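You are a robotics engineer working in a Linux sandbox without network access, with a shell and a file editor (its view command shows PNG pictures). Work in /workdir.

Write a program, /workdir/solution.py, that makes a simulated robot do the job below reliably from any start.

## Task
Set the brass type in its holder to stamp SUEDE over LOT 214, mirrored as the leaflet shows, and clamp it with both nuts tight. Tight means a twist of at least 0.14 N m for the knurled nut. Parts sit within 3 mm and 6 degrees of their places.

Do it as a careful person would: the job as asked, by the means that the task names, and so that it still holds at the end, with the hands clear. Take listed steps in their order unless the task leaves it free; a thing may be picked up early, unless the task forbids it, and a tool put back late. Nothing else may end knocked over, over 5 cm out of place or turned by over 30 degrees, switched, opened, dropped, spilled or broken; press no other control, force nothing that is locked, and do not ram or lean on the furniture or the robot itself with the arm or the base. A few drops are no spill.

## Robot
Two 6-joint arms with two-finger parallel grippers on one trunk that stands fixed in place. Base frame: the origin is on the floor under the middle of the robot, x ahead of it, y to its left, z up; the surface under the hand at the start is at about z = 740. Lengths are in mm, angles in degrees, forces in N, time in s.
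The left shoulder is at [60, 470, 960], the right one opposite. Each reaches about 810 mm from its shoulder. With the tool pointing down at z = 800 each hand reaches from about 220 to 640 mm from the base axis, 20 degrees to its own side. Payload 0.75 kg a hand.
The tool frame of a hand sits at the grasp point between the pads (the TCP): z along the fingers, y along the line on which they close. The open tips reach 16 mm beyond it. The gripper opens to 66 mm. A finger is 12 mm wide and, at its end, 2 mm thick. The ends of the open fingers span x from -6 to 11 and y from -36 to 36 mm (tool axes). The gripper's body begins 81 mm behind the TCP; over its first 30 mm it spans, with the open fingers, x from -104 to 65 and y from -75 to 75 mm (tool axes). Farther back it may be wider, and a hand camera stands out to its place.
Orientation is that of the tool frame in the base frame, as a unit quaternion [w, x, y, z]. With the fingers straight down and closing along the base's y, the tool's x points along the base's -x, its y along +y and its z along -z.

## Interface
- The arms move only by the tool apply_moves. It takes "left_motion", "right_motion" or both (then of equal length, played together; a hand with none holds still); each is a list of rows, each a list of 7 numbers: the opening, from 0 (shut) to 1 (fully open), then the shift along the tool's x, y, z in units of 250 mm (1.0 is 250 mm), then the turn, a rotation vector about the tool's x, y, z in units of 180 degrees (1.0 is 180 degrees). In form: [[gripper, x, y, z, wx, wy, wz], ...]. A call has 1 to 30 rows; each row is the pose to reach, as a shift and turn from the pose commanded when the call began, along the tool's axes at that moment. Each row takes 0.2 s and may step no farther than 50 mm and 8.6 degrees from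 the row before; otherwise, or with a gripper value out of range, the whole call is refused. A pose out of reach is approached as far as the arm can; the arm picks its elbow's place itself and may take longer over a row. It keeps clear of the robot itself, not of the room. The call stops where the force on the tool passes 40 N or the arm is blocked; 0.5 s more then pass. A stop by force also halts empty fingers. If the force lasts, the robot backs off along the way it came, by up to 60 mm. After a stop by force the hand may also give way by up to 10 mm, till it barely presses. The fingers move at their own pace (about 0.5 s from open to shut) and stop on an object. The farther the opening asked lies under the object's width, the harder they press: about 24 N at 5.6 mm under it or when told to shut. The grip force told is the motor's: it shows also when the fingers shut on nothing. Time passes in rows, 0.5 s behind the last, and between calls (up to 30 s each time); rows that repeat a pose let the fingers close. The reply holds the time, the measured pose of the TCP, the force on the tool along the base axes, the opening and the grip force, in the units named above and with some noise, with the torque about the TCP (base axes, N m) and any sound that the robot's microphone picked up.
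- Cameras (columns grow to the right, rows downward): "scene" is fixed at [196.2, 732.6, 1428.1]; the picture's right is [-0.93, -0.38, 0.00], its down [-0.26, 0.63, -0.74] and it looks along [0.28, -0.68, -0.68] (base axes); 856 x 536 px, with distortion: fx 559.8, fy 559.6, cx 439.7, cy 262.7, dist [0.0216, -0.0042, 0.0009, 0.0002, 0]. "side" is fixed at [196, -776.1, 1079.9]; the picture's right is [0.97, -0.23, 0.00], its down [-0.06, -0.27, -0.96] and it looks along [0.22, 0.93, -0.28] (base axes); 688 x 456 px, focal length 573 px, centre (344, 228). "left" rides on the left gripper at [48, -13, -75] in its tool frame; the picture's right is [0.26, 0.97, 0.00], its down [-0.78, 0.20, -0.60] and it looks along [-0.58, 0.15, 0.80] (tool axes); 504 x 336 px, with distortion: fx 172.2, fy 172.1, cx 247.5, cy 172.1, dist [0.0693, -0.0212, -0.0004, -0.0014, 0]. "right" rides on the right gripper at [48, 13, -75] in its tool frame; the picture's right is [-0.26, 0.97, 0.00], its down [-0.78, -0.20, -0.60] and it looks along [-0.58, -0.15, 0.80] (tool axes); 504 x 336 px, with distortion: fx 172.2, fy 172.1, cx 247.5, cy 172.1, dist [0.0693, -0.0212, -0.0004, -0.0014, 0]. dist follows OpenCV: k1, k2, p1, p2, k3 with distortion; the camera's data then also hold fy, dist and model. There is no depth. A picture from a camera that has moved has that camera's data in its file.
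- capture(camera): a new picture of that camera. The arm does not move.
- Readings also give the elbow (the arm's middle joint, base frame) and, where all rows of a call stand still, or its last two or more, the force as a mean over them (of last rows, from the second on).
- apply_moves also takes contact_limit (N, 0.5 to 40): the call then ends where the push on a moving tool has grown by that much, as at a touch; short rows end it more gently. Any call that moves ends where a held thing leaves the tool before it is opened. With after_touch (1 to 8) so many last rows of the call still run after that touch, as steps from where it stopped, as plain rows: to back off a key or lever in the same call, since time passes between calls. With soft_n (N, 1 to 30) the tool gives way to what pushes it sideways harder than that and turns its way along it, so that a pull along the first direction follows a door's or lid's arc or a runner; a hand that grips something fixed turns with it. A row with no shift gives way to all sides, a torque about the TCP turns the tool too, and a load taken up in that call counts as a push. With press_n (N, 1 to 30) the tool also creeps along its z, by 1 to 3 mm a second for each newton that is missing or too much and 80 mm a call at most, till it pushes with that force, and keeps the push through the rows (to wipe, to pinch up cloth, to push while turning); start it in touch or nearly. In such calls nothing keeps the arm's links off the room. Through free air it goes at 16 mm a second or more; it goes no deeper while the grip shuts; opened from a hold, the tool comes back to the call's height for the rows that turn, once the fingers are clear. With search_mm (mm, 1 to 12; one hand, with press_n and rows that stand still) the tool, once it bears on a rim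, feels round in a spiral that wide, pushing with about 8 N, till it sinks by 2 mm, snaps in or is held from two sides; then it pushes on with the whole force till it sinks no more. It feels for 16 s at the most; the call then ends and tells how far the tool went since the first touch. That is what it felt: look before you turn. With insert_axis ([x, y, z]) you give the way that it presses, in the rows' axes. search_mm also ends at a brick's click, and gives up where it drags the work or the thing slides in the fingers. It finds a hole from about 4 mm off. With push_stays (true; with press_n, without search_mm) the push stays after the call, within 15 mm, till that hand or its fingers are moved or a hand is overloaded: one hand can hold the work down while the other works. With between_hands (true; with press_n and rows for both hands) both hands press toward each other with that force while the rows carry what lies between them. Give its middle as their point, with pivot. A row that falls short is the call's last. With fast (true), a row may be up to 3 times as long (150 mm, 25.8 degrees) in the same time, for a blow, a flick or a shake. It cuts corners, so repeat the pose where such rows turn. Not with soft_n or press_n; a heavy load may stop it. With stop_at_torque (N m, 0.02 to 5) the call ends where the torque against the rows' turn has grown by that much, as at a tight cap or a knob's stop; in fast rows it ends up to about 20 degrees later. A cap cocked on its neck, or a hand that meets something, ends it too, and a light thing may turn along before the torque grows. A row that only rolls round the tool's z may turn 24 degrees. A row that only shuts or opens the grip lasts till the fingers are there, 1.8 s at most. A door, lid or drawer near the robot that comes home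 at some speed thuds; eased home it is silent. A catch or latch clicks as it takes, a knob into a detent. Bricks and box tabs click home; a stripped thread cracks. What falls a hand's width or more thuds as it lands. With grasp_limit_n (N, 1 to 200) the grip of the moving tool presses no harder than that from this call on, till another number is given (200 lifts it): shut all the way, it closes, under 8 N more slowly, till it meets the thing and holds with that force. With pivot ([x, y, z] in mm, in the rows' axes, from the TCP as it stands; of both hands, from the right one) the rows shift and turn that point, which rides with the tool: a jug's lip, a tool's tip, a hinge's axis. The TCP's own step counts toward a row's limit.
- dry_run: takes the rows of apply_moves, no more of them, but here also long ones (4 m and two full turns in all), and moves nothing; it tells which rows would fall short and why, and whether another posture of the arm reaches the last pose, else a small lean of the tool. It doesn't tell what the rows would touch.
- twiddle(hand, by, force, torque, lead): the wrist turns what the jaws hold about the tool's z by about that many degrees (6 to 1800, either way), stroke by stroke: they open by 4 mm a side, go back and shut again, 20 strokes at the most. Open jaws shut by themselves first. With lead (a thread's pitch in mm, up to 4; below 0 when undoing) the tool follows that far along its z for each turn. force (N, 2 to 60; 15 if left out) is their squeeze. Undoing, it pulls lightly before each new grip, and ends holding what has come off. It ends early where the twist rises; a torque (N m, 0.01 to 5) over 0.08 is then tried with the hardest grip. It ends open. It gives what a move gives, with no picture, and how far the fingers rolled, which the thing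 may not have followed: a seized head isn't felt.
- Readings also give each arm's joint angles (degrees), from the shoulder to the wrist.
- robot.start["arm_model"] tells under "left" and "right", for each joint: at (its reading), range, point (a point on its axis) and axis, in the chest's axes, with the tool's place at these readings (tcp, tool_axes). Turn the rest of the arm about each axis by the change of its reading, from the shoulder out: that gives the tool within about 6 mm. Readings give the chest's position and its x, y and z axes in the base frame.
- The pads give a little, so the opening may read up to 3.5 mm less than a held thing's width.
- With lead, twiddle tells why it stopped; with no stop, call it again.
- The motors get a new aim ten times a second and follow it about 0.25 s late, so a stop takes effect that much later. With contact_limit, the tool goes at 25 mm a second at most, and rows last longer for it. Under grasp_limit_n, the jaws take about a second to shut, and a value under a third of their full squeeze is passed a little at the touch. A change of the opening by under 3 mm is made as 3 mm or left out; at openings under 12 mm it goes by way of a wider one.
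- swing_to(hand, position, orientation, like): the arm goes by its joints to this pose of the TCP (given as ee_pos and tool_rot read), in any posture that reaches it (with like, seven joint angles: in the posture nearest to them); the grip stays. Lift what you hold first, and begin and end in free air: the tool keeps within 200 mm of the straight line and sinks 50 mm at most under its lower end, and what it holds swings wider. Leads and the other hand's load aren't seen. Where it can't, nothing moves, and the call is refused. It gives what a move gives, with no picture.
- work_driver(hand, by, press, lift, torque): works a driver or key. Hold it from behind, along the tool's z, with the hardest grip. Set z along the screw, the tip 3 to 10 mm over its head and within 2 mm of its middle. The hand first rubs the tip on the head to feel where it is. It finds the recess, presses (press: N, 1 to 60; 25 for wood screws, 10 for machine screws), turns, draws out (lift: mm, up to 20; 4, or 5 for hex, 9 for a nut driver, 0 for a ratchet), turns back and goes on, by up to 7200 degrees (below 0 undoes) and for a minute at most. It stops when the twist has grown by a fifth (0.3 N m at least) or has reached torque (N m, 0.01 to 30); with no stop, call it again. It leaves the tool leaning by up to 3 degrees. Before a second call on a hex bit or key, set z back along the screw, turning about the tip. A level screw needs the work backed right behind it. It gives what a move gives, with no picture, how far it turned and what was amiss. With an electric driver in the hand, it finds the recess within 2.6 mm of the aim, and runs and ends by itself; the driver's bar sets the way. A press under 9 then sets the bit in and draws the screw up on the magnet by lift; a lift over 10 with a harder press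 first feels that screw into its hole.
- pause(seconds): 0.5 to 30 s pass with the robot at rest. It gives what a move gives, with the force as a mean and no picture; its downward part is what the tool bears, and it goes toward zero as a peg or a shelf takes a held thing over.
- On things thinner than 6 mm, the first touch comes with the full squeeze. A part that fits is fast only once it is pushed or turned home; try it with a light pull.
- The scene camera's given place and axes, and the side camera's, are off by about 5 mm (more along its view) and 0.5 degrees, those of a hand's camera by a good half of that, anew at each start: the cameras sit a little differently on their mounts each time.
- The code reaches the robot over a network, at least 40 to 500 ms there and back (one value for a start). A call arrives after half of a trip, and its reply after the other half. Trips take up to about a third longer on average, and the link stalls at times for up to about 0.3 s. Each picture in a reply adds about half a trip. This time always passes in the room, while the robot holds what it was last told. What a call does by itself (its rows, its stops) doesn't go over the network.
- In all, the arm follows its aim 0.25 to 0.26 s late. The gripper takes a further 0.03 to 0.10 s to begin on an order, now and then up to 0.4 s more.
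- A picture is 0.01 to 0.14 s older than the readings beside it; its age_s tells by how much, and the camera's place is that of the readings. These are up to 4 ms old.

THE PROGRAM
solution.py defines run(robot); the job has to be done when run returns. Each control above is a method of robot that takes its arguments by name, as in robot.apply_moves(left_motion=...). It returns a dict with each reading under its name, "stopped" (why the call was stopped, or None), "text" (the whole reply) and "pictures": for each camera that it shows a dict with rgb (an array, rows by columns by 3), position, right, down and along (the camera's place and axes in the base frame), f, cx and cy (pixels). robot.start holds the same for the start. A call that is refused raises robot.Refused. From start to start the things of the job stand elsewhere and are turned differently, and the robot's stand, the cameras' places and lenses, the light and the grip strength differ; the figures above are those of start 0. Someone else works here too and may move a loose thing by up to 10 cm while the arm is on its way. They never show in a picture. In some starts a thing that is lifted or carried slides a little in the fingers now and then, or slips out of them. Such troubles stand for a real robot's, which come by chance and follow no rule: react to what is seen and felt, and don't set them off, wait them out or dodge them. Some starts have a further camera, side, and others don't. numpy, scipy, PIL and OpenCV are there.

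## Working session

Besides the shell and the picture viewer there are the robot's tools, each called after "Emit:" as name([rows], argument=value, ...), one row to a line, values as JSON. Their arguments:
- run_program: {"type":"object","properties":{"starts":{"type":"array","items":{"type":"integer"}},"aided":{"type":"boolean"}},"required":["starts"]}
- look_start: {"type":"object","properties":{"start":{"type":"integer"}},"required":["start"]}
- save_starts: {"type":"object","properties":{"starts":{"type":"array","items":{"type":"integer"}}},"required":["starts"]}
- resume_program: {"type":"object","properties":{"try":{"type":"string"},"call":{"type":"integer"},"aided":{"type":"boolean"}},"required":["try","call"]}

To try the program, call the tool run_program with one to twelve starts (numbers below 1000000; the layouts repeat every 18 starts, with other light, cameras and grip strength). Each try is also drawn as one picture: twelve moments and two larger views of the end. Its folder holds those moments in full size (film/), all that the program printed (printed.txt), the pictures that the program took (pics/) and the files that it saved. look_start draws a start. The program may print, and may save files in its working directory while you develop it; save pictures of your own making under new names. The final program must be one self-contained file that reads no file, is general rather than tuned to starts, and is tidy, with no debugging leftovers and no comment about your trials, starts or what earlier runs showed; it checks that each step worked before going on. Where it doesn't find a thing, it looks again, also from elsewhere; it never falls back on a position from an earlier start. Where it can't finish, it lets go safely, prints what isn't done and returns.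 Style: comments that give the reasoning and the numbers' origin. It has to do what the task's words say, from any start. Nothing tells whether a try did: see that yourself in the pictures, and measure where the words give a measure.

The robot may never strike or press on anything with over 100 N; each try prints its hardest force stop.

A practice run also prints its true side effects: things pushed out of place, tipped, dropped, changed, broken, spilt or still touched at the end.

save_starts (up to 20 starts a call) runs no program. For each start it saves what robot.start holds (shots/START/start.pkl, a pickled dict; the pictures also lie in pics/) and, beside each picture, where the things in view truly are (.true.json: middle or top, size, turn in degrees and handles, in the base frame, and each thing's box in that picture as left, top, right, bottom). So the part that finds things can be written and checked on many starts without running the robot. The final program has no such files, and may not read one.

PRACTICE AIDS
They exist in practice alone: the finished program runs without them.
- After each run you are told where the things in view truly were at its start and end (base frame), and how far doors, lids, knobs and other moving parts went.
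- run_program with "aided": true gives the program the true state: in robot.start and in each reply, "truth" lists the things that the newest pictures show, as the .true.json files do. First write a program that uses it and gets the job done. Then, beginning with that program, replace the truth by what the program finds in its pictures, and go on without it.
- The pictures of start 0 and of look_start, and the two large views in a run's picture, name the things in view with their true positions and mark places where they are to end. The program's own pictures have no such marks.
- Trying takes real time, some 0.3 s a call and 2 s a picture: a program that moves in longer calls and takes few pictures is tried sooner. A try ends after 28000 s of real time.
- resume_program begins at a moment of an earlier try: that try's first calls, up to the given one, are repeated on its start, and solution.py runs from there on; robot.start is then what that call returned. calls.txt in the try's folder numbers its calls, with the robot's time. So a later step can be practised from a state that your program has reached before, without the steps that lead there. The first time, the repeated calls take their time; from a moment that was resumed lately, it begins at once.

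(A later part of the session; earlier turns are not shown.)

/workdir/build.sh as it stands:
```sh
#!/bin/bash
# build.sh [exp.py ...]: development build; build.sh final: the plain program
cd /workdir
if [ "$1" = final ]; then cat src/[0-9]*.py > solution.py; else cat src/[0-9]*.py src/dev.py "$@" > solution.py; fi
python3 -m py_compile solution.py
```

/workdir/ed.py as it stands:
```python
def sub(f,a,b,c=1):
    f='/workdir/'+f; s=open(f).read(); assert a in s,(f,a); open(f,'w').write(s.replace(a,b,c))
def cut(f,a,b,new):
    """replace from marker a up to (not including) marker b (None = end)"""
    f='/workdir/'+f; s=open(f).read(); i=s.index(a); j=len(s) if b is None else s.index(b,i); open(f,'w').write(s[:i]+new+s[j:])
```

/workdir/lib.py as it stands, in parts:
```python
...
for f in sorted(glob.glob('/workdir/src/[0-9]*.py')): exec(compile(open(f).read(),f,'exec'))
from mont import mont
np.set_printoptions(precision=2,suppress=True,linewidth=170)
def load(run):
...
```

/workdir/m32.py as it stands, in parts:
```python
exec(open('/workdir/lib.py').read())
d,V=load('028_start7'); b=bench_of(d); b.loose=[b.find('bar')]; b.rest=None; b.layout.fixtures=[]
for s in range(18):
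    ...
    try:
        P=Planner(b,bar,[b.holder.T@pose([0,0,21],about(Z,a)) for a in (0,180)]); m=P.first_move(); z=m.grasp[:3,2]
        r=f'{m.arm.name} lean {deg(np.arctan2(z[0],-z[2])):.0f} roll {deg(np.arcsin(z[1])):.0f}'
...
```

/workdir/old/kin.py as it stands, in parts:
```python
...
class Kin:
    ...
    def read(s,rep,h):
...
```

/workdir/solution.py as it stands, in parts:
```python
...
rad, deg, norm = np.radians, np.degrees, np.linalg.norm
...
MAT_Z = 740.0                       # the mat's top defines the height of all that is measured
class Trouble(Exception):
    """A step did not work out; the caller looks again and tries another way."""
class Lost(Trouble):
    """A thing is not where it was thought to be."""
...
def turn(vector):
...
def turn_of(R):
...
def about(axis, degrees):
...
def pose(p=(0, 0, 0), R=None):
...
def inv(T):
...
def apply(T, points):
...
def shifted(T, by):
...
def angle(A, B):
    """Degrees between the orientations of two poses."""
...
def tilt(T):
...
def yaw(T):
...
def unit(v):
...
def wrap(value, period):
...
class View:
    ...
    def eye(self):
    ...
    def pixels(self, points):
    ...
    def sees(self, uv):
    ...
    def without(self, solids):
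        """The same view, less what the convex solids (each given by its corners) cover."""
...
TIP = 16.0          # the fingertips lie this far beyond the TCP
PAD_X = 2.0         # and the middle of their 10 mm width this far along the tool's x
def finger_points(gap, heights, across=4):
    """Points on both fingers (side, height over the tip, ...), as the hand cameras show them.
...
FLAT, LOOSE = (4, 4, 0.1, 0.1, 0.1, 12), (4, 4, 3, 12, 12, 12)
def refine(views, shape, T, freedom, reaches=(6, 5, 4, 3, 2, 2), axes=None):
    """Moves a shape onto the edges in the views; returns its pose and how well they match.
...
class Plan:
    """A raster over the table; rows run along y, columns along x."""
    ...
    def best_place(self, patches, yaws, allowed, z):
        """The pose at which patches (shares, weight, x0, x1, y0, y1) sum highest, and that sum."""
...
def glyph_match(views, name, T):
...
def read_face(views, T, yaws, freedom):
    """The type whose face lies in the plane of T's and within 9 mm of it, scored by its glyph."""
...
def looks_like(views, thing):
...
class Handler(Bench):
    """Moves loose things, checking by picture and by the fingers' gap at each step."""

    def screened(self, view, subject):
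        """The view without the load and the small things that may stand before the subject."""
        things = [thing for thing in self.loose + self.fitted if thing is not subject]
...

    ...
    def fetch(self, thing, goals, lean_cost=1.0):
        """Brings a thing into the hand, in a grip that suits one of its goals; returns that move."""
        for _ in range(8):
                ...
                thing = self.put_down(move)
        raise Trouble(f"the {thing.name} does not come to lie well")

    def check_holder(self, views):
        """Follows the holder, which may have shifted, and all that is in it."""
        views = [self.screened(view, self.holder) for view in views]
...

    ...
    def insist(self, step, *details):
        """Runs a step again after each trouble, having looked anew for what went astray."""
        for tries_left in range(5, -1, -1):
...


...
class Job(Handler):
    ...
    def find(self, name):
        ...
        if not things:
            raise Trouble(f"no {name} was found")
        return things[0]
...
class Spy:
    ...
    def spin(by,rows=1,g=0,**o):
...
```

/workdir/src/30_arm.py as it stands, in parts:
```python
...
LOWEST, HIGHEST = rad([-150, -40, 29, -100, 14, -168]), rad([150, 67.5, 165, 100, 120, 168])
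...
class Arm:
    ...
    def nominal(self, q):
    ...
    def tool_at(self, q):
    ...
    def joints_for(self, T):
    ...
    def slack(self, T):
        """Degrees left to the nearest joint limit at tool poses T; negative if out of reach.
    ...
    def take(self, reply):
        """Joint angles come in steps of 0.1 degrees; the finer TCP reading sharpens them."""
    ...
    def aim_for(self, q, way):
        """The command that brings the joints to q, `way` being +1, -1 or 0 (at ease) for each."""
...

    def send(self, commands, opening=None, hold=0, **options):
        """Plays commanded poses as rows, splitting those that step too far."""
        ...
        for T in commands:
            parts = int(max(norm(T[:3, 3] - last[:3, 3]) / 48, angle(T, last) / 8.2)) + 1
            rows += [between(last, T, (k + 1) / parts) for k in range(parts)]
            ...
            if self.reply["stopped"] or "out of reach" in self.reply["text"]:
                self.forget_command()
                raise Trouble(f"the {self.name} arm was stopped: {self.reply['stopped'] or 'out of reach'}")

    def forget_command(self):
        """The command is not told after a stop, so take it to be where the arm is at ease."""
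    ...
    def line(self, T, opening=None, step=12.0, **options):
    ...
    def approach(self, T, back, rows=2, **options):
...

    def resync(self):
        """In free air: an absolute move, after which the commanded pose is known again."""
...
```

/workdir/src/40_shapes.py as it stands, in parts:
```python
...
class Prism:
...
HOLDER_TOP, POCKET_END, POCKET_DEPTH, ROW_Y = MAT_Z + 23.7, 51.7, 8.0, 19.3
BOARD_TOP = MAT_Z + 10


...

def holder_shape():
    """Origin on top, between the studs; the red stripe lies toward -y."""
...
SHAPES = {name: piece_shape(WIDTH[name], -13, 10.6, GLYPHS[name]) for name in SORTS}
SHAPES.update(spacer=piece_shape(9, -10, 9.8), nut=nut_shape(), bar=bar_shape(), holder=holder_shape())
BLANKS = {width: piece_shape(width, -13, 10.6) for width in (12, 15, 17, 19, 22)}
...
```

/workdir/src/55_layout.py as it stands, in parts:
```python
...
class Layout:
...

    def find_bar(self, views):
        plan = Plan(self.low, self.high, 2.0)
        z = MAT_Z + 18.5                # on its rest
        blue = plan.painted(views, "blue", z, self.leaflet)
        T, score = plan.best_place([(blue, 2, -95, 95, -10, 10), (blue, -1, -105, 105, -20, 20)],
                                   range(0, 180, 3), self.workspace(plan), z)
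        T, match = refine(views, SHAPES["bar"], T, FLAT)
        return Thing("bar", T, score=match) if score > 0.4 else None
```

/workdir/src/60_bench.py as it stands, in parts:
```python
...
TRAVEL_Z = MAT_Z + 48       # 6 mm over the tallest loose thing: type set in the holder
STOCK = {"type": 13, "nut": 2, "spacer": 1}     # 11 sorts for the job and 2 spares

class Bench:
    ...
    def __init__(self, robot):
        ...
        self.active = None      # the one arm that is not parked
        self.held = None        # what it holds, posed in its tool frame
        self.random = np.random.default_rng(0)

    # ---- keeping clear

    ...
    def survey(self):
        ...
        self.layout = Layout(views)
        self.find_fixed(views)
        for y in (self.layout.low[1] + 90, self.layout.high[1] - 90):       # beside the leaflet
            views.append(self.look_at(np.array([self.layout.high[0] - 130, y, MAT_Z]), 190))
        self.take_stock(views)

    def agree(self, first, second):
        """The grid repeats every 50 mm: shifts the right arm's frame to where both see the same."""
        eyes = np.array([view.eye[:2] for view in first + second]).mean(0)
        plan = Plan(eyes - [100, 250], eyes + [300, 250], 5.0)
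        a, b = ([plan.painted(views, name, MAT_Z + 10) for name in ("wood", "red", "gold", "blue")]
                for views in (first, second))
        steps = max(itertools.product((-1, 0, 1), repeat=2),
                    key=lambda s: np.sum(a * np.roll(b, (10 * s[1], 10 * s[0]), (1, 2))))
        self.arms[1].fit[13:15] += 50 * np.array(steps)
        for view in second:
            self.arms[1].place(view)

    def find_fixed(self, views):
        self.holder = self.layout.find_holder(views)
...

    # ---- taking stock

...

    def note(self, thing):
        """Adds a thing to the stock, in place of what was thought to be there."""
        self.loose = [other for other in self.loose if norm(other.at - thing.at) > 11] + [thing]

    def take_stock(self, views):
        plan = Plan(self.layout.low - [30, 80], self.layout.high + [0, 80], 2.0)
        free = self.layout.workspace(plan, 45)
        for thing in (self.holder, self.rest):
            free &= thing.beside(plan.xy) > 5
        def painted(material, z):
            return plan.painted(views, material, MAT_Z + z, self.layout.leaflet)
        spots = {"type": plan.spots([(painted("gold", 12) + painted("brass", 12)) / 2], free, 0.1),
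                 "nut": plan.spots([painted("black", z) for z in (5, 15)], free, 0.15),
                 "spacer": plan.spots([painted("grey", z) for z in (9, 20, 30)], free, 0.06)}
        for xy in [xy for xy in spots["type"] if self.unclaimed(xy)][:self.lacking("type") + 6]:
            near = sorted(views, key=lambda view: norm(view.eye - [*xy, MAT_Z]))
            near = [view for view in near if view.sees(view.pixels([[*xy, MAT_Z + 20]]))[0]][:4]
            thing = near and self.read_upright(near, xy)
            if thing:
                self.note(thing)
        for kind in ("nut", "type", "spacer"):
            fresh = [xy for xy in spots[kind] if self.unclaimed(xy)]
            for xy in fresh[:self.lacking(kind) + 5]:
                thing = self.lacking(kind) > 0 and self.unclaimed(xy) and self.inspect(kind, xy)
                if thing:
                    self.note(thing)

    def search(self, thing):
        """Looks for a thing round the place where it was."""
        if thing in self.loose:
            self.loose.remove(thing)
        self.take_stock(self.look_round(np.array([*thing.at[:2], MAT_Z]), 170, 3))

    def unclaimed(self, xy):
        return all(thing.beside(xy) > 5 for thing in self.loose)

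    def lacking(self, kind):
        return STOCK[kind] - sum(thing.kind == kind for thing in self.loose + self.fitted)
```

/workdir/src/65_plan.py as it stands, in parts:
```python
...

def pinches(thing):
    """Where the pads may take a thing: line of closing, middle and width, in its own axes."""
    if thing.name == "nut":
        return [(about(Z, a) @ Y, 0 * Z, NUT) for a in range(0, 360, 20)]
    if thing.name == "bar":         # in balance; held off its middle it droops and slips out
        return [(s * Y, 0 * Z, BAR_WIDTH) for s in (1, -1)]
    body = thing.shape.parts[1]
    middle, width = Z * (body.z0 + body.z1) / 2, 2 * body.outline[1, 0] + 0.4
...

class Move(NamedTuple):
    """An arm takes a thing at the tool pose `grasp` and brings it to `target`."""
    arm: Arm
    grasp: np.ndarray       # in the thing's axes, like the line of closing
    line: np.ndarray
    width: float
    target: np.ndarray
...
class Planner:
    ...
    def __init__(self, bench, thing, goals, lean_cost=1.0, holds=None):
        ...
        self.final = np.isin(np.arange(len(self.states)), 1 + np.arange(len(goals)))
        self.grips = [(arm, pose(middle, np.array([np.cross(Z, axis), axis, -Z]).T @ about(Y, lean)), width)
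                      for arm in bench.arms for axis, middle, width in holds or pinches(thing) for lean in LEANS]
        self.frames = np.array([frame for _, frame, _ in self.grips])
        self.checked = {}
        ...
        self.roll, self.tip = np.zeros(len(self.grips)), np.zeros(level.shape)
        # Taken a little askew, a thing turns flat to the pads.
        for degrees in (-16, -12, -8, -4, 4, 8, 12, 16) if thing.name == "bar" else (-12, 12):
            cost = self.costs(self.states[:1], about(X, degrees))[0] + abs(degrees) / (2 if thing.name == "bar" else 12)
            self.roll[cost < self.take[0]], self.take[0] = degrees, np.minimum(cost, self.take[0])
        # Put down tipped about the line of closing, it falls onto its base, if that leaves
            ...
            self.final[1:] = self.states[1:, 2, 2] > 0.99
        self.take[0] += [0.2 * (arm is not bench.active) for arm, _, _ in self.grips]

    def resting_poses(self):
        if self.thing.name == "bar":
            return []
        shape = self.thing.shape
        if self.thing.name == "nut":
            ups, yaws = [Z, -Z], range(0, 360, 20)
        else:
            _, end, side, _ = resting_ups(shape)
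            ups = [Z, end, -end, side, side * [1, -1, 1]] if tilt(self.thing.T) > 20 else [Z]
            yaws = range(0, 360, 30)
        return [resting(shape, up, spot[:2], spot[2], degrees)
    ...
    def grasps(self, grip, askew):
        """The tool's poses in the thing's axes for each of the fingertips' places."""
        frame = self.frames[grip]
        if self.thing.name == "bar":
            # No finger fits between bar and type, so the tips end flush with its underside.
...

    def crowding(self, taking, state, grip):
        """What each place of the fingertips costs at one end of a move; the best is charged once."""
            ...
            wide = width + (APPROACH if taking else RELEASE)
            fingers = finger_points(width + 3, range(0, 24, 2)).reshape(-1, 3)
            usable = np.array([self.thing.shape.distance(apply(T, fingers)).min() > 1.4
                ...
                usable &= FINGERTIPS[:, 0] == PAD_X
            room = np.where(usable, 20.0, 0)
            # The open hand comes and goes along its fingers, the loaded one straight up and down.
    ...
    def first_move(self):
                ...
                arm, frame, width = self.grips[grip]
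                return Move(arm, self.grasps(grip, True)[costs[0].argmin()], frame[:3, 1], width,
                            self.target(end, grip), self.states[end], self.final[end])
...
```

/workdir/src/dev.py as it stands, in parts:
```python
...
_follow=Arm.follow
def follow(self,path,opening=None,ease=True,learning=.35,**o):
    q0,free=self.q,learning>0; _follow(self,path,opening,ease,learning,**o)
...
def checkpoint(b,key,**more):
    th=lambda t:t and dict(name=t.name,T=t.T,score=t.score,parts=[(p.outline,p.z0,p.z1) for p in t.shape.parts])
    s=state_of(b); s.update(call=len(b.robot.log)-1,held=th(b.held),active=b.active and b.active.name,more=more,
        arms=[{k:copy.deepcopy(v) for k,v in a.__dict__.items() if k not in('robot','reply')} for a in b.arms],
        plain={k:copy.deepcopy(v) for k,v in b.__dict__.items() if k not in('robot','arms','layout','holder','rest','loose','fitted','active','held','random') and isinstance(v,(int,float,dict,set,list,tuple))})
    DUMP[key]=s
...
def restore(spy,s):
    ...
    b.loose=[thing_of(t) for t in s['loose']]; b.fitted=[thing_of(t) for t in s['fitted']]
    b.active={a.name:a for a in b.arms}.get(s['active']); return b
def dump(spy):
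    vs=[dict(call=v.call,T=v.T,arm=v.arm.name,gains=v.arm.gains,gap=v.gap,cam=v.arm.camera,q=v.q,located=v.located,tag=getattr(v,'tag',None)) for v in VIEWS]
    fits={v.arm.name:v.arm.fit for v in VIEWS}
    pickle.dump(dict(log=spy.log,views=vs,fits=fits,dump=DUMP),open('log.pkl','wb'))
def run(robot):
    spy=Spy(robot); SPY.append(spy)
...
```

```bash
cd /workdir && cp -r src old/src_ctx4 && python3 - <<'E'
exec(open('ed.py').read())
# ---------------- arm
f='src/30_arm.py'
sub(f,"def send(self, commands, opening=None, hold=0, **options):","def send(self, commands, opening=None, hold=0, turning=8.2, **options):")
sub(f,"angle(T, last) / 8.2)","angle(T, last) / turning)")
cut(f,'''                self.forget_command()
''','''    def follow(''','''                # The command has been changed: to the measured pose, or to one in reach.
                measured = "now the measured one" in self.reply["text"]
                self.command = self.nominal(self.q) if measured else self.aim_for(self.q, 0)
                raise Trouble(f"the {self.name} arm was stopped: {self.reply['stopped'] or 'out of reach'}")

''')
sub(f,'''    def resync(self):''','''    def spin(self, degrees, **options):
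        """Rolls the wrist alone, so that the tool's axis stays where it is."""
        parts = int(abs(degrees) / 160) + 1
        for _ in range(parts):
            self.send([self.command @ pose(R=about(Z, degrees / parts))], turning=22, **options)

    @property
    def twist(self):
        """The torque (N m) against a forward spin. It is the roll motor's alone, so only that
        joint's friction is in it: 0.03 on average, scattering by 0.045 from move to move."""
        return -np.dot(self.reply[self.name + "_moment"], self.nominal(self.q)[:3, 2])

    def resync(self):''')
# ---------------- planner
f='src/65_plan.py'
sub(f,'''def pinches(thing):
    """Where the pads may take a thing: line of closing, middle and width, in its own axes."""''','''def pinches(thing, along=0.0):
    """Where the pads may take a thing: line of closing, middle and width, in its own axes."""''')
sub(f,'''    if thing.name == "bar":         # in balance; held off its middle it droops and slips out
        return [(s * Y, 0 * Z, BAR_WIDTH) for s in (1, -1)]
''','''    if thing.name == "bar":         # so flat that it stays as the pads meet it, also askew
        lines = [about(X, roll) @ Y * s for roll in range(-25, 26, 5) for s in (1, -1)]
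        return [(line, along * X, abs(line) @ [0, BAR_WIDTH, BAR_HEIGHT]) for line in lines]
''')
sub(f,'''        self.grips = [(arm, pose(middle, np.array([np.cross(Z, axis), axis, -Z]).T @ about(Y, lean)), width)
                      for arm in bench.arms for axis, middle, width in holds or pinches(thing) for lean in LEANS]
''','''        self.grips = [(arm, pose(middle, from_above(line) @ about(Y, lean)), width)
                      for arm in bench.arms for line, middle, width in holds or pinches(thing) for lean in LEANS]
''')
sub(f,'''class Move(NamedTuple):''','''def from_above(line):
    """The tool's axes for closing along a line, with the fingers as steep as they can be."""
    side = unit(np.cross(Z, line))
    return np.array([side, line, np.cross(side, line)]).T


class Move(NamedTuple):''')
cut(f,'''        # Taken a little askew''','''            self.roll[cost''','''        # Taken a little askew, a piece turns flat to the pads.
        for degrees in () if thing.name == "bar" else (-12, 12):
            cost = self.costs(self.states[:1], about(X, degrees))[0] + 1
''')
sub(f,'''        self.take[0] += [0.2 * (arm is not bench.active) for arm, _, _ in self.grips]''','''        self.take[0] += [0.2 * (arm is not bench.active) + 20 * abs(frame[2, 1]) for arm, frame, _ in self.grips]''')
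cut(f,'''        frame = self.frames[grip]
        if self.thing.name == "bar":''','''    def crowding(''','''        frame = self.frames[grip] @ pose(R=about(X, self.roll[grip] * askew))
        grasps = frame @ [pose(place - [PAD_X, 0, TIP]) for place in FINGERTIPS]
        if self.thing.name == "bar":
            # No finger fits between bar and type, so the tips go no deeper than its underside.
            # Held off its middle it droops, so what touches it is centred.
            pads = apply(grasps[0], finger_points(self.grips[grip][2], range(12))[:, :, ::2].reshape(2, -1, 3))
            deeper = frame[:3, 2] * (pads[..., 2].min(1).max() + BAR_HEIGHT / 2 - 0.3) / -frame[2, 2]
            touching = (pads + deeper)[abs(pads[..., 2] + deeper[2]) < BAR_HEIGHT / 2]
            grasps = pose(deeper + X * (frame[0, 3] - touching[:, 0].mean())) @ grasps
        return grasps

''')
cut(f,'''            fingers = finger_points(width + 3''','''            room = np.where(usable''','''            if self.thing.name == "bar":
                usable = (FINGERTIPS[:, 0] == 0) & (FINGERTIPS[:, 2] > 3)
            elif self.thing.name == "nut":          # on the wrist's axis
                usable = (FINGERTIPS[:, 0] == PAD_X) & (FINGERTIPS[:, 2] > 0)
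            else:                                   # off the piece's own foot
                fingers = finger_points(width + 3, range(0, 24, 2)).reshape(-1, 3)
                usable = np.array([self.thing.shape.distance(apply(T, fingers)).min() > 1.4
                                   for T in self.grasps(grip, False)])
''')
# ---------------- bench
f='src/60_bench.py'
sub(f,'''        self.held = None        # what it holds, posed in its tool frame
''','''        self.held = None        # what it holds, posed in its tool frame
        self.origin = None      # the tool's pose when it took that
        self.astray = []        # things that have to be looked for
''')
cut(f,'''        self.find_fixed(views)
        for y in''','''    def agree(''','''        for y in (self.layout.low[1] + 90, self.layout.high[1] - 90):       # beside the leaflet
            views.append(self.look_at(np.array([self.layout.high[0] - 130, y, MAT_Z]), 190))
        self.holder = self.layout.find_holder(views) or self.layout.find_holder(self.look_everywhere())
        if not self.holder:
            raise Trouble("the holder is not in view")
        self.loose = []
        for kind in STOCK:
            self.take_stock(views, kind)

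    def look_everywhere(self):
        """Pictures of the whole mat, from other places each time."""
        (x0, y0), (x1, y1) = self.layout.low, self.layout.high
        targets = [(x, y) for y in np.linspace(y0 + 70, y1 - 70, 4) for x in (x0 + 80, self.layout.front[0, 3] - 70)]
        targets = [(x1 - 130, y0 + 90), *targets, (x1 - 130, y1 - 90)]
        return [self.look_at(np.array([*xy, MAT_Z]), 170) for xy in targets]

''')
cut(f,'''    def find_fixed(self, views):''','''    # ---- taking stock''','')
sub(f,'STOCK = {"type": 13, "nut": 2, "spacer": 1}     # 11 sorts for the job and 2 spares','STOCK = {"bar": 1, "nut": 2, "type": 13, "spacer": 1}       # 11 sorts for the job and 2 spares')
cut(f,'''    def note(self, thing):''',None,'''    def note(self, thing):
        """Adds a thing to the stock, in place of what was thought to be there and of its own old entry."""
        self.loose = [other for other in self.loose if norm(other.at - thing.at) > 11]
        alike = [other for other in self.loose if other.name == thing.name != "type"]
        if alike and len(alike) >= (2 if thing.name in ("E", "nut") else 1):
            self.loose.remove(min(alike, key=lambda other: norm(other.at - thing.at)))
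        self.loose.append(thing)

    def take_stock(self, views, kind, near=None):
        """Adds what is lacking of a kind, from all over the table or from round a point."""
        if kind == "bar":
            bar = self.layout.find_bar(views)
            if bar:
                self.note(bar)
                if abs(bar.at[2] - BAR_ON_REST) < 3:
                    self.rest = Thing("rest", bar.T)
            return
        plan = Plan(self.layout.low - [30, 80], self.layout.high + [0, 80], 2.0)
        free = self.layout.workspace(plan, 45)
        distance = np.full(free.shape, 99) if near is None else norm(plan.xy - near, axis=-1)
        for thing in filter(None, (self.holder, self.rest)):    # they mirror other things' colours
            free &= (thing.beside(plan.xy) > 5) | (distance < 45)
        free &= distance < 130

        def painted(material, z):
            return plan.painted(views, material, MAT_Z + z, self.layout.leaflet)

        if kind == "type":
            spots = plan.spots([(painted("gold", 12) + painted("brass", 12)) / 2], free, 0.1)
        elif kind == "nut":
            spots = plan.spots([painted("black", z) for z in (5, 15)], free, 0.15)
        else:
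            spots = plan.spots([painted("grey", z) for z in (9, 20, 30)], free, 0.06)
        spots = [xy for xy in spots if self.unclaimed(xy)][:self.lacking(kind) + 5]
        if near is not None:
            spots = spots[:3] + [near]
        for xy in spots if kind == "type" else []:
            close = sorted(views, key=lambda view: norm(view.eye - [*xy, MAT_Z]))
            close = [view for view in close if view.sees(view.pixels([[*xy, MAT_Z + 20]]))[0]][:4]
            thing = close and self.unclaimed(xy) and self.read_upright(close, xy)
            if thing:
                self.note(thing)
        for xy in spots:
            thing = self.lacking(kind) > 0 and self.unclaimed(xy) and self.inspect(kind, xy)
            if thing:
                self.note(thing)

    def search(self, thing):
        """Looks for a thing within the 10 cm by which it may have been moved or have fallen."""
        self.loose, self.fitted = ([other for other in things if other is not thing]
                                   for things in (self.loose, self.fitted))
        views = self.look_round(np.array([*thing.at[:2], MAT_Z]), 160, 3)
        if thing is not self.holder:
            return self.take_stock(views, thing.kind, thing.at[:2])
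        found = self.layout.find_holder(views) or self.layout.find_holder(self.look_everywhere())
        if not found:
            raise Lost(thing)
        self.move_holder(found.T)

    def search_everywhere(self, kind):
        self.loose = [thing for thing in self.loose if thing.kind != kind]
        self.take_stock(self.look_everywhere(), kind)

    def move_holder(self, T):
        for thing in self.fitted:
            thing.T = T @ inv(self.holder.T) @ thing.T
        self.holder.T = T

    def unclaimed(self, xy):
        return all(thing.beside(xy) > 5 for thing in self.loose) and all(
            thing.beside(xy) > 0 for thing in self.fitted)

    def lacking(self, kind):
        return STOCK[kind] - sum(thing.kind == kind for thing in self.loose + self.fitted)
''')
f='src/40_shapes.py'
sub(f,"BOARD_TOP = MAT_Z + 10\n","BOARD_TOP, BAR_ON_REST = MAT_Z + 10, MAT_Z + 18.3\n")
sub(f,'''def holder_shape():''','''def rest_shape():
    """The bar's wooden rest, about the bar's middle: a base and two cross-pieces."""
    parts = [box(-104, 104, -20, 20, -18.3, -14)] + [box(x - 6, x + 6, -20, 20, -18.3, -2.5) for x in (-55, 55)]
    return Shape(parts, [parts[0].edges(50)])


def holder_shape():''')
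sub(f,"bar=bar_shape(), holder=holder_shape())","bar=bar_shape(), rest=rest_shape(),\n              holder=holder_shape())")
f='src/55_layout.py'
cut(f,'''    def find_bar(self, views):''',None,'''    def find_bar(self, views):
        """On its rest, on the mat or on the holder, whichever fits best."""
        plan, found = Plan(self.low, self.high, 2.0), []
        for z, freedom in ((BAR_ON_REST, FLAT), (MAT_Z + 5, LOOSE), (HOLDER_TOP + 16, LOOSE)):
            blue = plan.painted(views, "blue", z, self.leaflet)
            T, score = plan.best_place([(blue, 2, -95, 95, -10, 10), (blue, -1, -105, 105, -20, 20)],
                                       range(0, 180, 3), self.workspace(plan), z)
            T, match = refine(views, SHAPES["bar"], T, freedom, (9, 6, 5, 4, 3, 2, 2))
            if score > 0.4:
                found.append(Thing("bar", T, score=match * (1 if freedom is FLAT else 0.85)))
        return max(found, key=lambda bar: bar.score, default=None)
''')
E
cat > src/70_handle.py <<'E'


# ---------------------------------------------------------------- taking and putting down

class Handler(Bench):
    """Moves loose things, checking by picture and by the fingers' gap at each step."""

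    def screened(self, view, subject):
        """The view without the load and the small things that may stand before the subject."""
        things = [thing for thing in self.loose + self.fitted if thing is not subject]
        if subject.name not in ("holder", "bar"):
            things = [thing for thing in things if thing.name != "bar"
                      and norm(thing.at - view.eye) < norm(subject.at - view.eye)]
        if self.held:
            things.append(self.held.moved(view.arm.tool))
        return view.without([solid for thing in things for solid in thing.solids])

    def confirm(self, view, thing):
        """Sharpens a thing's pose from a close picture, and reads a type that has been stood up."""
        views = [self.screened(view, thing)]
        level = tilt(thing.T) < 3
        if thing.kind == "type" and level:
            unread = thing.name == "type"
            seen = read_face(views, thing.T, (-10, 0, 10) + (170, 180, 190) * unread, FLAT)
            T, score, there = seen.T, seen.score, (unread or seen.name == thing.name) and seen.score > 0.85
            if there:
                thing.name, thing.shape = seen.name, seen.shape
        else:
            T, score = refine(views, thing.shape, thing.T, FLAT if level else (3, 3, 0.3, 2, 2, 6), axes=np.eye(3))
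            there = score > 0.22 and looks_like(views, Thing(thing.name, T, thing.shape))
        say('  confirm', thing.name, (T - thing.T)[:3, 3], round(score, 2), there, truth_miss(self, thing.name, T))  # DEV
        if thing.name == "bar":         # this one view hardly shows where it lies lengthwise
            slid = (inv(thing.T) @ T)[0, 3]
            T, there = T @ pose(-slid * X), there and abs(slid) < 2.5
        if not there:
            raise Lost(thing)
        thing.T = T

    def grasp(self, thing, move):
        """Shuts the fingers on a thing and returns its pose in the tool frame; None, with the
        hand still open, if it lies otherwise than planned."""
        arm, planned = move.arm, thing.T
        self.travel(arm, self.hover(thing.T @ move.grasp @ pose(-30 * Z)), move.width + APPROACH)
        self.confirm(arm.look(), thing)
        if norm((thing.T - planned)[:3, 3]) > 3 or angle(thing.T, planned) > 4 and thing.kind != "nut":
            return None
        if thing.kind == "nut":         # its turn about its own axis means nothing
            thing.T = pose(thing.at, planned[:3, :3])
        goal = thing.T @ move.grasp
        arm.approach(goal @ pose(-Z), -30 * goal[:3, 2], 5)
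        if norm((arm.tool - goal)[:3, 3]) > 6:
            raise Lost(thing)
        arm.settle(goal, 1.3, 0.7 if thing.name == "bar" else 1.2, -6 * goal[:3, 2])
        arm.grip(0)
        say('  grasp', thing.name, arm.name, 'lean', round(180 - tilt(arm.tool)), 'width', move.width, 'gap', arm.gap, 'final', move.final, (inv(goal) @ arm.tool)[:3, 3])  # DEV
        if not move.width - 4.5 < arm.gap < move.width + 1.5:
            raise Lost(thing)

        # The pads centre the thing and turn it flat to them.
        T = inv(arm.tool) @ thing.T
        R = turn(np.cross(T[:3, :3] @ move.line, Y))
        T = pose(PAD_X * X + TIP * Z, R) @ pose(-PAD_X * X - TIP * Z) @ T
        return shifted(T, -apply(T, move.middle)[1] * Y)

    def fetch(self, thing, goals, lean_cost=1.0):
        """Brings a thing into the hand, in a grip that suits one of its goals; returns that move."""
        for _ in range(8):
            move = Planner(self, thing, goals, lean_cost).first_move()
            T = self.grasp(thing, move)
            if T is not None:
                self.loose.remove(thing)
                self.held, self.origin = Thing(thing.name, T, thing.shape), move.arm.tool
                self.rise()
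                if move.final:
                    return move
                thing = self.put_down(move)
        raise Trouble(f"the {thing.name} does not come to lie well")

    def rise(self, **options):
        """Up to where the hand may travel; at the end of the arm's reach, also inward."""
        arm = self.active
        height = (self.hover(arm.tool, self.load_points(), arm.gap) - arm.tool)[2, 3]
        inward = unit((arm.shoulder - arm.tool[:3, 3]) * [1, 1, 0])
        for slope in (0, 0.15, 0.5):
            top = shifted(arm.tool, height * (Z + slope * inward))
            if arm.slack(top) > min(arm.slack(arm.tool), 0) - 4:
                break
        if height > 1:
            arm.line(top, **options)

    def carry(self, goal):
        """Takes the load to above a tool pose, and looks at how it sits in the fingers now."""
        arm = self.active
        self.travel(arm, self.hover(goal, self.load_points(), arm.gap))
        view = arm.look()
        self.check_load(view)
        return view

    def check_load(self, view):
        """Measures the load's pose in the fingers, for it may have slid or swung."""
        tool, held = view.arm.tool, self.held
        if view.arm.gap < 4:
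            raise Trouble(f"the {held.name} has slipped out of the fingers")
        freedom = (0.02, 0.7, 0.5, 3, 8, 1) if held.name == "bar" else (1, 0.7, 1, 1, 6, 1)
        T, score = refine([view], held.shape, tool @ held.T, freedom, (9, 6, 5, 4, 3, 2, 2), tool[:3, :3])
        say('  load', held.name, (inv(tool) @ T - held.T)[:3, 3], deg(turn_of((inv(tool) @ T)[:3, :3] @ held.T[:3, :3].T)), round(score, 2), 'gap', view.arm.gap, truth_miss(self, held.name, T))  # DEV
        view.load = held.name, held.T  # DEV
        if score < 0.2:
            raise Trouble(f"the {held.name} does not sit well in the fingers")
        held.T = inv(tool) @ T

    def let_go(self):
        """Opens the hand and draws it back. Returns the load, if any, as it was let go."""
        arm = self.active
        if arm.opening == 0:
            arm.grip(arm.gap + RELEASE + 1)
        thing, self.held = self.held and self.held.moved(arm.tool), None
        back = arm.tool @ pose(-30 * Z)
        if arm.slack(back) > -4 and self.room(back, arm.gap) > min(self.room(arm.tool, arm.gap), 3):
            arm.line(back, step=10, ease=False, learning=0)
        self.rise(learning=0)
        return thing

    def lower(self, goal):
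        self.active.line(shifted(goal, 6 * Z), ease=False, learning=0)
        self.active.line(shifted(goal, -0.3 * Z), step=3, learning=0)

    def put_down(self, move):
        self.carry(move.target @ inv(self.held.T))
        self.lower(move.target @ inv(self.held.T))
        thing = self.let_go()
        thing.T = pose([*thing.at[:2], move.rest[2, 3]], move.rest[:3, :3])
        self.loose.append(thing)
        self.confirm(move.arm.look(), thing)
        return thing

    def check_holder(self, views):
        """Follows the holder, which may have shifted, and all that is in it."""
        views = [self.screened(view, self.holder) for view in views]
        T, score = refine(views, self.holder.shape, self.holder.T, FLAT)
        say('  holder', (T - self.holder.T)[:2, 3], round(yaw(T @ inv(self.holder.T)), 2), round(score, 2), [view.located is not None for view in views])  # DEV
        if score < 0.25:
            raise Lost(self.holder)
        self.move_holder(T)

    def recover(self):
        """Brings the hand into free air, open and empty; a load goes back to where it was taken."""
        arm = self.active
        if not arm:
            return
        if self.held and arm.gap > 4 and arm.opening == 0:
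            self.rise(learning=0)
            arm.resync()
            self.travel(arm, self.hover(self.origin, self.load_points(), arm.gap))
            self.lower(shifted(self.origin, Z))
        if self.held:
            self.astray.append(self.held.moved(arm.tool))
        self.let_go()
        arm.resync()

    def insist(self, step, *details):
        """Runs a step again after each trouble, having looked anew for what went astray."""
        trouble = None
        for _ in range(8):
            try:
                if trouble:
                    self.recover()
                while self.astray:
                    self.search(self.astray.pop())
                return step(*details)
            except (Trouble, self.robot.Refused) as error:
                say('TROUBLE', error)  # DEV
                trouble = str(error)
                if isinstance(error, Lost):
                    self.astray.append(error.thing)
        raise Trouble(trouble)
E
python3 - <<'E'
exec(open('/workdir/ed.py').read())
f='src/65_plan.py'
sub(f,'''    grasp: np.ndarray       # in the thing's axes, like the line of closing
    line: np.ndarray
''','''    grasp: np.ndarray       # in the thing's axes, like the pinch's line and middle
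    line: np.ndarray
    middle: np.ndarray
''')
sub(f,"frame[:3, 1], width,","frame[:3, 1], frame[:3, 3], width,")
E
cat > src/80_job.py <<'E'


# ---------------------------------------------------------------- the job

# The leaflet's two lines, with the red stripe toward the setter: each is set from right to left.
LINES = {ROW_Y: ("S", "U", "E", "D", "E"), -ROW_Y: ("L", "O", "T", "spacer", "2", "1", "4")}
SYMMETRIC = ("O", "1", "spacer", "bar")         # the same after a half turn
GLYPH_TOP = 13 + FACE - POCKET_DEPTH            # heights over the holder's top
NUT_HOME, NUT_ON_TIP = BAR_HEIGHT + NUT_HEIGHT / 2, 16.3
PITCH = 1.0
# Over the 0.14 N m asked by the reading's friction and twice its scatter, and under the 0.3 at
# which a nut rolls out of the pads. Past its seat a nut takes 0.015 N m more for each degree.
TIGHT = 0.23
# Places to try in turn (mm) where a hole does not find its stud at once.
FEELING = [0 * Z] + [about(Z, 135 * k) @ X * (0.6 + 0.08 * k) for k in range(8)]


class Job(Handler):

    def __init__(self, robot):
        super().__init__(robot)
        self.placed = {}        # the thing last put at each place of the holder

    def at_place(self, place):
        thing = self.placed.get(place)
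        return thing if thing in self.fitted else None

    def fit(self, place, thing):
        self.placed[place] = thing
        self.fitted.append(thing)
        return thing

    def local(self, T):
        return inv(self.holder.T) @ T

    def find(self, name):
        """A loose thing by its name. Type that lies with its face hidden is stood up and read."""
        kind, searched = "type" if name in SORTS else name, False
        while not (things := [thing for thing in self.loose if thing.name == name]):
            unread = [thing for thing in self.loose if thing.name == kind]
            if unread:
                likeliest = min(unread, key=lambda thing: abs(np.ptp(thing.shape.corners[:, 0]) - WIDTH[name]))
                self.put_down(self.fetch(likeliest, []))
            elif searched:
                raise Trouble(f"no {name} was found")
            else:
                searched = True
                self.search_everywhere(kind)
        return things[0]

    # ---- a load over its seat, which is a pose in the holder's axes

    def tool_for(self, seat, shift):
        return self.holder.T @ shifted(seat, shift) @ inv(self.held.T)

    def offset(self, seat):
        return (self.local(self.active.tool @ self.held.T) - seat)[:3, 3]

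    def bring(self, thing, seats, lean_cost=1.0):
        """Carries a thing to above one of the seats, and returns that one."""
        if thing.name in SYMMETRIC:
            seats = [seat @ pose(R=about(Z, half)) for seat in seats for half in (0, 180)]
        move = self.fetch(thing, [self.holder.T @ seat for seat in seats], lean_cost)
        seat = self.local(move.target)
        self.check_holder([self.carry(self.tool_for(seat, 0))])
        return seat

    def line_up(self, seat, shift, sideways, height):
        """Brings the load exactly to the seat plus a shift, after a last look from there."""
        arm = self.active
        arm.approach(self.tool_for(seat, shift + Z), 7 * Z)
        view = arm.look()
        self.check_load(view)
        self.check_holder([view])
        arm.approach(self.tool_for(seat, shift), 6 * Z)
        arm.settle(self.tool_for(seat, shift), sideways, height)

    # ---- the type

    @staticmethod
    def seat_of(y, index):
        """The rows are 1.4 mm shorter than their pockets; each piece is pushed to the right."""
        *before, name = LINES[y][:index + 1]
        x = POCKET_END - sum(WIDTH[other] for other in before) - WIDTH[name] / 2
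        return pose([x, y, -POCKET_DEPTH - SHAPES[name].corners[:, 2].min()])

    def set_piece(self, y, index):
        name = LINES[y][index]
        seat = self.bring(self.find(name), [self.seat_of(y, index)])
        arm, outward = self.active, np.sign(y)
        last, hemmed = index == len(LINES[y]) - 1, self.at_place((y, index + 1))

        def move_to(*shift):
            arm.line(self.tool_for(seat, shift), step=2.5, learning=0)

        # It comes down clear of its neighbour. The last one has no such room in the pocket, so
        # it closes up the row while still over the rim, and slides down the neighbour's side.
        for dy in (0.1, 0.7, -0.6, 1.3, -1.2):
            dx = -0.7 if hemmed else -3
            self.line_up(seat, np.array([dx, dy * outward, POCKET_DEPTH + 2]), 0.6, 1.2)
            over = self.offset(seat)  # DEV
            if last:
                dx = 1.5
                move_to(dx, dy * outward, POCKET_DEPTH + 1.5)
            move_to(dx, dy * outward, -1.5)
            say('  over', over, 'down', self.offset(seat))  # DEV
            if self.offset(seat)[2] < 3:
                break
        else:
            raise Trouble(f"the {name} does not go into its pocket")
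        # Against its neighbour, and against the outer wall to leave the bar the most room.
        move_to(0 if last or hemmed else 2.5, 2 * outward, 0.7)
        say('  slid', self.offset(seat))  # DEV
        move_to(self.offset(seat)[0], self.offset(seat)[1], -0.5)
        self.fit((y, index), self.let_go()).T = self.holder.T @ seat
        self.check_pieces([arm.look()], [(y, index)])

    def check_pieces(self, views, places):
        """Raises Lost for a piece that also further pictures do not show well seated."""
        self.check_holder(views)
        for place in places:
            thing, shown = self.at_place(place), views
            while not self.well_seated(shown, thing, self.seat_of(*place)):
                if len(shown) > len(views) + 2:
                    raise Lost(thing)
                shown = self.look_round(thing.at, 110, 1, shown)

    def well_seated(self, views, thing, seat):
        views = [self.screened(view, thing) for view in views]
        T, score = refine(views, thing.shape, thing.T, (2, 1, 1, 2, 2, 3))
        there = score > 0.15 if thing.name == "spacer" else glyph_match(views, thing.name, T) > 0.75
        miss = self.local(T) @ inv(seat)
        say('  seated', thing.name, (self.local(T) - seat)[:3, 3], round(tilt(miss), 1), round(wrap(yaw(miss), 180), 1), round(score, 2), thing.name != 'spacer' and round(glyph_match(views, thing.name, T), 2), len(views))  # DEV
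        # A row that is not closed up leaves its pieces short of their seats by the play at most.
        if there and (abs(self.local(T) - seat)[:3, 3] < [2.3, 1.8, 1.8]).all() and max(
                tilt(miss), abs(wrap(yaw(miss), 180))) < 5:
            thing.T = T
            return True
        return False

    def set_type(self):
        places = [(y, index) for y, names in LINES.items() for index in range(len(names))]

        def proofread():
            for place in places:
                if not self.at_place(place):
                    self.set_piece(*place)
            self.check_pieces(self.look_round(self.holder.at, 120, 3), places)

        for place in places:
            say('PIECE', LINES[place[0]][place[1]]); checkpoint(self, f'piece{places.index(place)}')  # DEV
            self.insist(lambda: self.at_place(place) or self.set_piece(*place))
        self.insist(proofread)

    # ---- the bar

    def measure_bar(self, bar, guesses):
        """Fits the bar to a close picture of each end, starting from the best of the guesses."""
        views = [self.look_at(apply(bar.T, x * X), 110) for x in (STUD_X, -STUD_X)]
        screened = [self.screened(view, bar) for view in views]
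        T, score = max((refine(screened, bar.shape, guess, (3, 3, 1, 2, 1, 3)) for guess in guesses),
                       key=lambda fit: fit[1])
        say('  bar', apply(self.local(T), [[82, 0, 0], [-82, 0, 0]]).ravel(), round(score, 2), truth_miss(self, 'bar', T))  # DEV
        if score < 0.3:
            raise Lost(bar)
        bar.T = T
        if bar in self.fitted:
            self.check_holder(views)
            bar.T = T

    def drop_bar(self):
        """The fingers have to stay above the glyphs, so the bar falls the last bit onto its studs."""
        bar = self.find("bar")
        self.measure_bar(bar, [bar.T])
        seat = self.bring(bar, [pose([0, 0, 32])])
        arm = self.active
        points = np.vstack([finger_points(arm.gap + RELEASE, [0]).reshape(-1, 3), self.load_points()])
        lowest = apply(self.local(self.tool_for(seat, 0)), points)[:, 2].min()
        self.line_up(seat, (GLYPH_TOP + 1.2 - lowest) * Z, 0.4, 0.7)
        say('  drop from', self.offset(seat) + [0, 0, 32])  # DEV
        self.fit("bar", self.let_go())

    def guide_bar(self, bar, holes):
        """Takes the bar by its higher end, beyond the type, and feels it onto its studs."""
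        high = np.argmax(holes[:, 2])
        move = Planner(self, bar, [shifted(bar.T, -min(holes[high, 2] - BAR_HEIGHT, 8) * Z)],
                       holds=pinches(bar, (68, -68)[high])).first_move()
        arm, T = move.arm, self.grasp(bar, move)
        if T is None:
            return
        start = self.local(arm.tool)
        holes = apply(start @ T, [STUD_X * X, -STUD_X * X])
        span = holes[0] - holes[1]
        straight = pose(R=about(Z, -deg(np.arctan(span[1] / span[0])))) @ pose(-holes.mean(0) * [1, 1, 0])
        fall = holes[high, 2] - BAR_HEIGHT / 2
        for shift in FEELING:
            over = self.holder.T @ shifted(straight @ start, shift + Z)
            arm.approach(over, 4 * Z, learning=0.2)
            arm.line(shifted(over, -min(fall, 12) * Z), step=2.5, learning=0)
            say('  guided', (self.local(arm.tool) - straight @ start)[:3, 3], fall)  # DEV
            if (start - self.local(arm.tool))[2, 3] > min(fall, 12) - 4:
                break
        self.let_go()

    def set_bar(self):
        if not self.at_place("bar"):
            self.drop_bar()
        bar = self.at_place("bar")
        for _ in range(5):
            # Each end lies on the holder, on its stud's tip or on the type.
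            heights = np.array([0, STUD_HEIGHT, GLYPH_TOP + 1]) + BAR_HEIGHT / 2
            self.measure_bar(bar, [self.holder.T @ pose([0, 0, (a + b) / 2], turn(Y * (b - a) / 2 / STUD_X))
                                   for a, b in itertools.product(heights, repeat=2)])
            holes = apply(self.local(bar.T), [STUD_X * X, -STUD_X * X])
            if holes[:, 2].max() < BAR_HEIGHT / 2 + 1.8:
                return
            self.guide_bar(bar, holes)
        raise Trouble("the bar does not go down over its studs")

    # ---- the nuts

    def start_nut(self, x):
        """Sets a nut on the stud's tip, into whose chamfer it sinks by 2.5 mm, and turns it on."""
        seat = self.bring(self.find("nut"), [pose([x, 0, NUT_ON_TIP], about(Z, degrees) @ about(X, flip))
                                             for degrees in range(0, 360, 20) for flip in (0, 180)], 30)
        arm = self.active
        for shift in FEELING:
            self.line_up(seat, shift + 4 * Z, 0.4, 0.8)
            over = self.offset(seat)  # DEV
            arm.line(self.tool_for(seat, shift - 1.2 * Z), step=2, learning=0)
            say('  over', over, 'down', self.offset(seat))  # DEV
            if self.offset(seat)[2] < 1.2:
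                break
        else:
            raise Trouble("the nut does not find its stud")
        self.held = None
        nut = self.fit(x, Thing("nut", self.holder.T @ pose([x, 0, NUT_ON_TIP])))
        rolls = self.free_rolls(arm, arm.joints_for(arm.tool), nut)
        if rolls[0] - 10 < deg(arm.q[5]) < rolls[1]:
            arm.spin(rolls[1] - deg(arm.q[5]), stop_at_torque=0.2)
        arm.grip(NUT + RELEASE + 1)

    def free_rolls(self, arm, q, nut):
        """The widest range of the wrist's roll in which the hand is clear and its pads stay
        within 5 degrees of upright."""
        rolls = np.arange(-160, 161, 4)
        poses = np.array([arm.tool_at(np.r_[q[:5], rad(roll)]) for roll in rolls])
        free = ((arm.slack(poses) > -3) & (abs(poses[:, 2, 1]) < np.sin(rad(5)))
                & (self.room(poses, NUT + RELEASE + 1, [nut, self.at_place("bar")]) > 1))
        runs, _ = ndimage.label(free)
        widest = rolls[runs == np.argmax(np.bincount(runs, free))]
        return (widest[0], widest[-1]) if free.any() else (0, 0)

    def stroke_for(self, nut):
        """The arm, the tool's pose at the start of a stroke and the stroke's length in degrees.
        The tool's axis goes through the nut, and leans only as far as the reach demands."""
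        for lean, arm in itertools.product(range(30), sorted(self.arms, key=lambda arm: arm is not self.active)):
            outward = unit((nut.at - arm.shoulder) * [1, 1, 0])
            T = pose(nut.at, about(np.cross(outward, Z), lean) @ from_above(np.cross(Z, outward)))
            q = arm.joints_for(T @ pose((2 - TIP) * Z))
            if (q[:5] > LOWEST[:5]).all() and (q[:5] < HIGHEST[:5]).all():
                first, last = self.free_rolls(arm, q, nut)
                if last - first > 20:
                    # The fingertips' lowest corner stays 2 mm above the nut's underside.
                    T = arm.tool_at(np.r_[q[:5], rad(first)])
                    lowest = apply(T, finger_points(NUT, [0]).reshape(-1, 3))[:, 2].min()
                    return arm, T @ pose(Z * (lowest - nut.at[2] + NUT_HEIGHT / 2 - 2)), last - first
        raise Trouble("the nut cannot be reached")

    def measure_nut(self, view, nut):
        """Its height over the holder, to about 0.5 mm."""
        self.check_holder([view])
        T, score = refine([view], nut.shape, nut.T, (0.3, 0.3, 2, 1, 1, 0.01))
        say('  nut', self.local(T)[:3, 3], round(score, 2), truth_miss(self, 'nut', T))  # DEV
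        if score < 0.2 or not looks_like([view], nut):
            raise Lost(nut)
        return self.local(T)[2, 3]

    def tighten(self, arm, stroke):
        """Turns in small steps until the twist says tight (True) or the stroke is used up."""
        twists = [0, 0, 0]
        while stroke > 0:
            step = 2 if twists[-1] > 0.1 else 7
            arm.spin(step)
            stroke -= step
            twists.append(arm.twist)
            if np.mean(twists[-3:]) > TIGHT:
                say('  twists', np.array(twists[-12:]), arm.gap)  # DEV
                return True
        say('  twists', np.array(twists[3:]).mean(), np.array(twists[3:]).max(), arm.gap)  # DEV
        return False

    def set_nut(self, x):
        if not self.at_place(x):
            self.start_nut(x)
        nut, turned = self.at_place(x), 0
        while turned < 360 * ((NUT_ON_TIP - NUT_HOME) / PITCH + 4):
            arm, start, stroke = self.stroke_for(nut)
            if arm is self.active and norm((arm.tool - start)[:3, 3]) < 8 and arm.tool[:3, 2] @ start[:3, 2] > 0.998:
                arm.spin(deg(arm.joints_for(start) - arm.q)[5])
            else:
                self.let_go() if self.active else None
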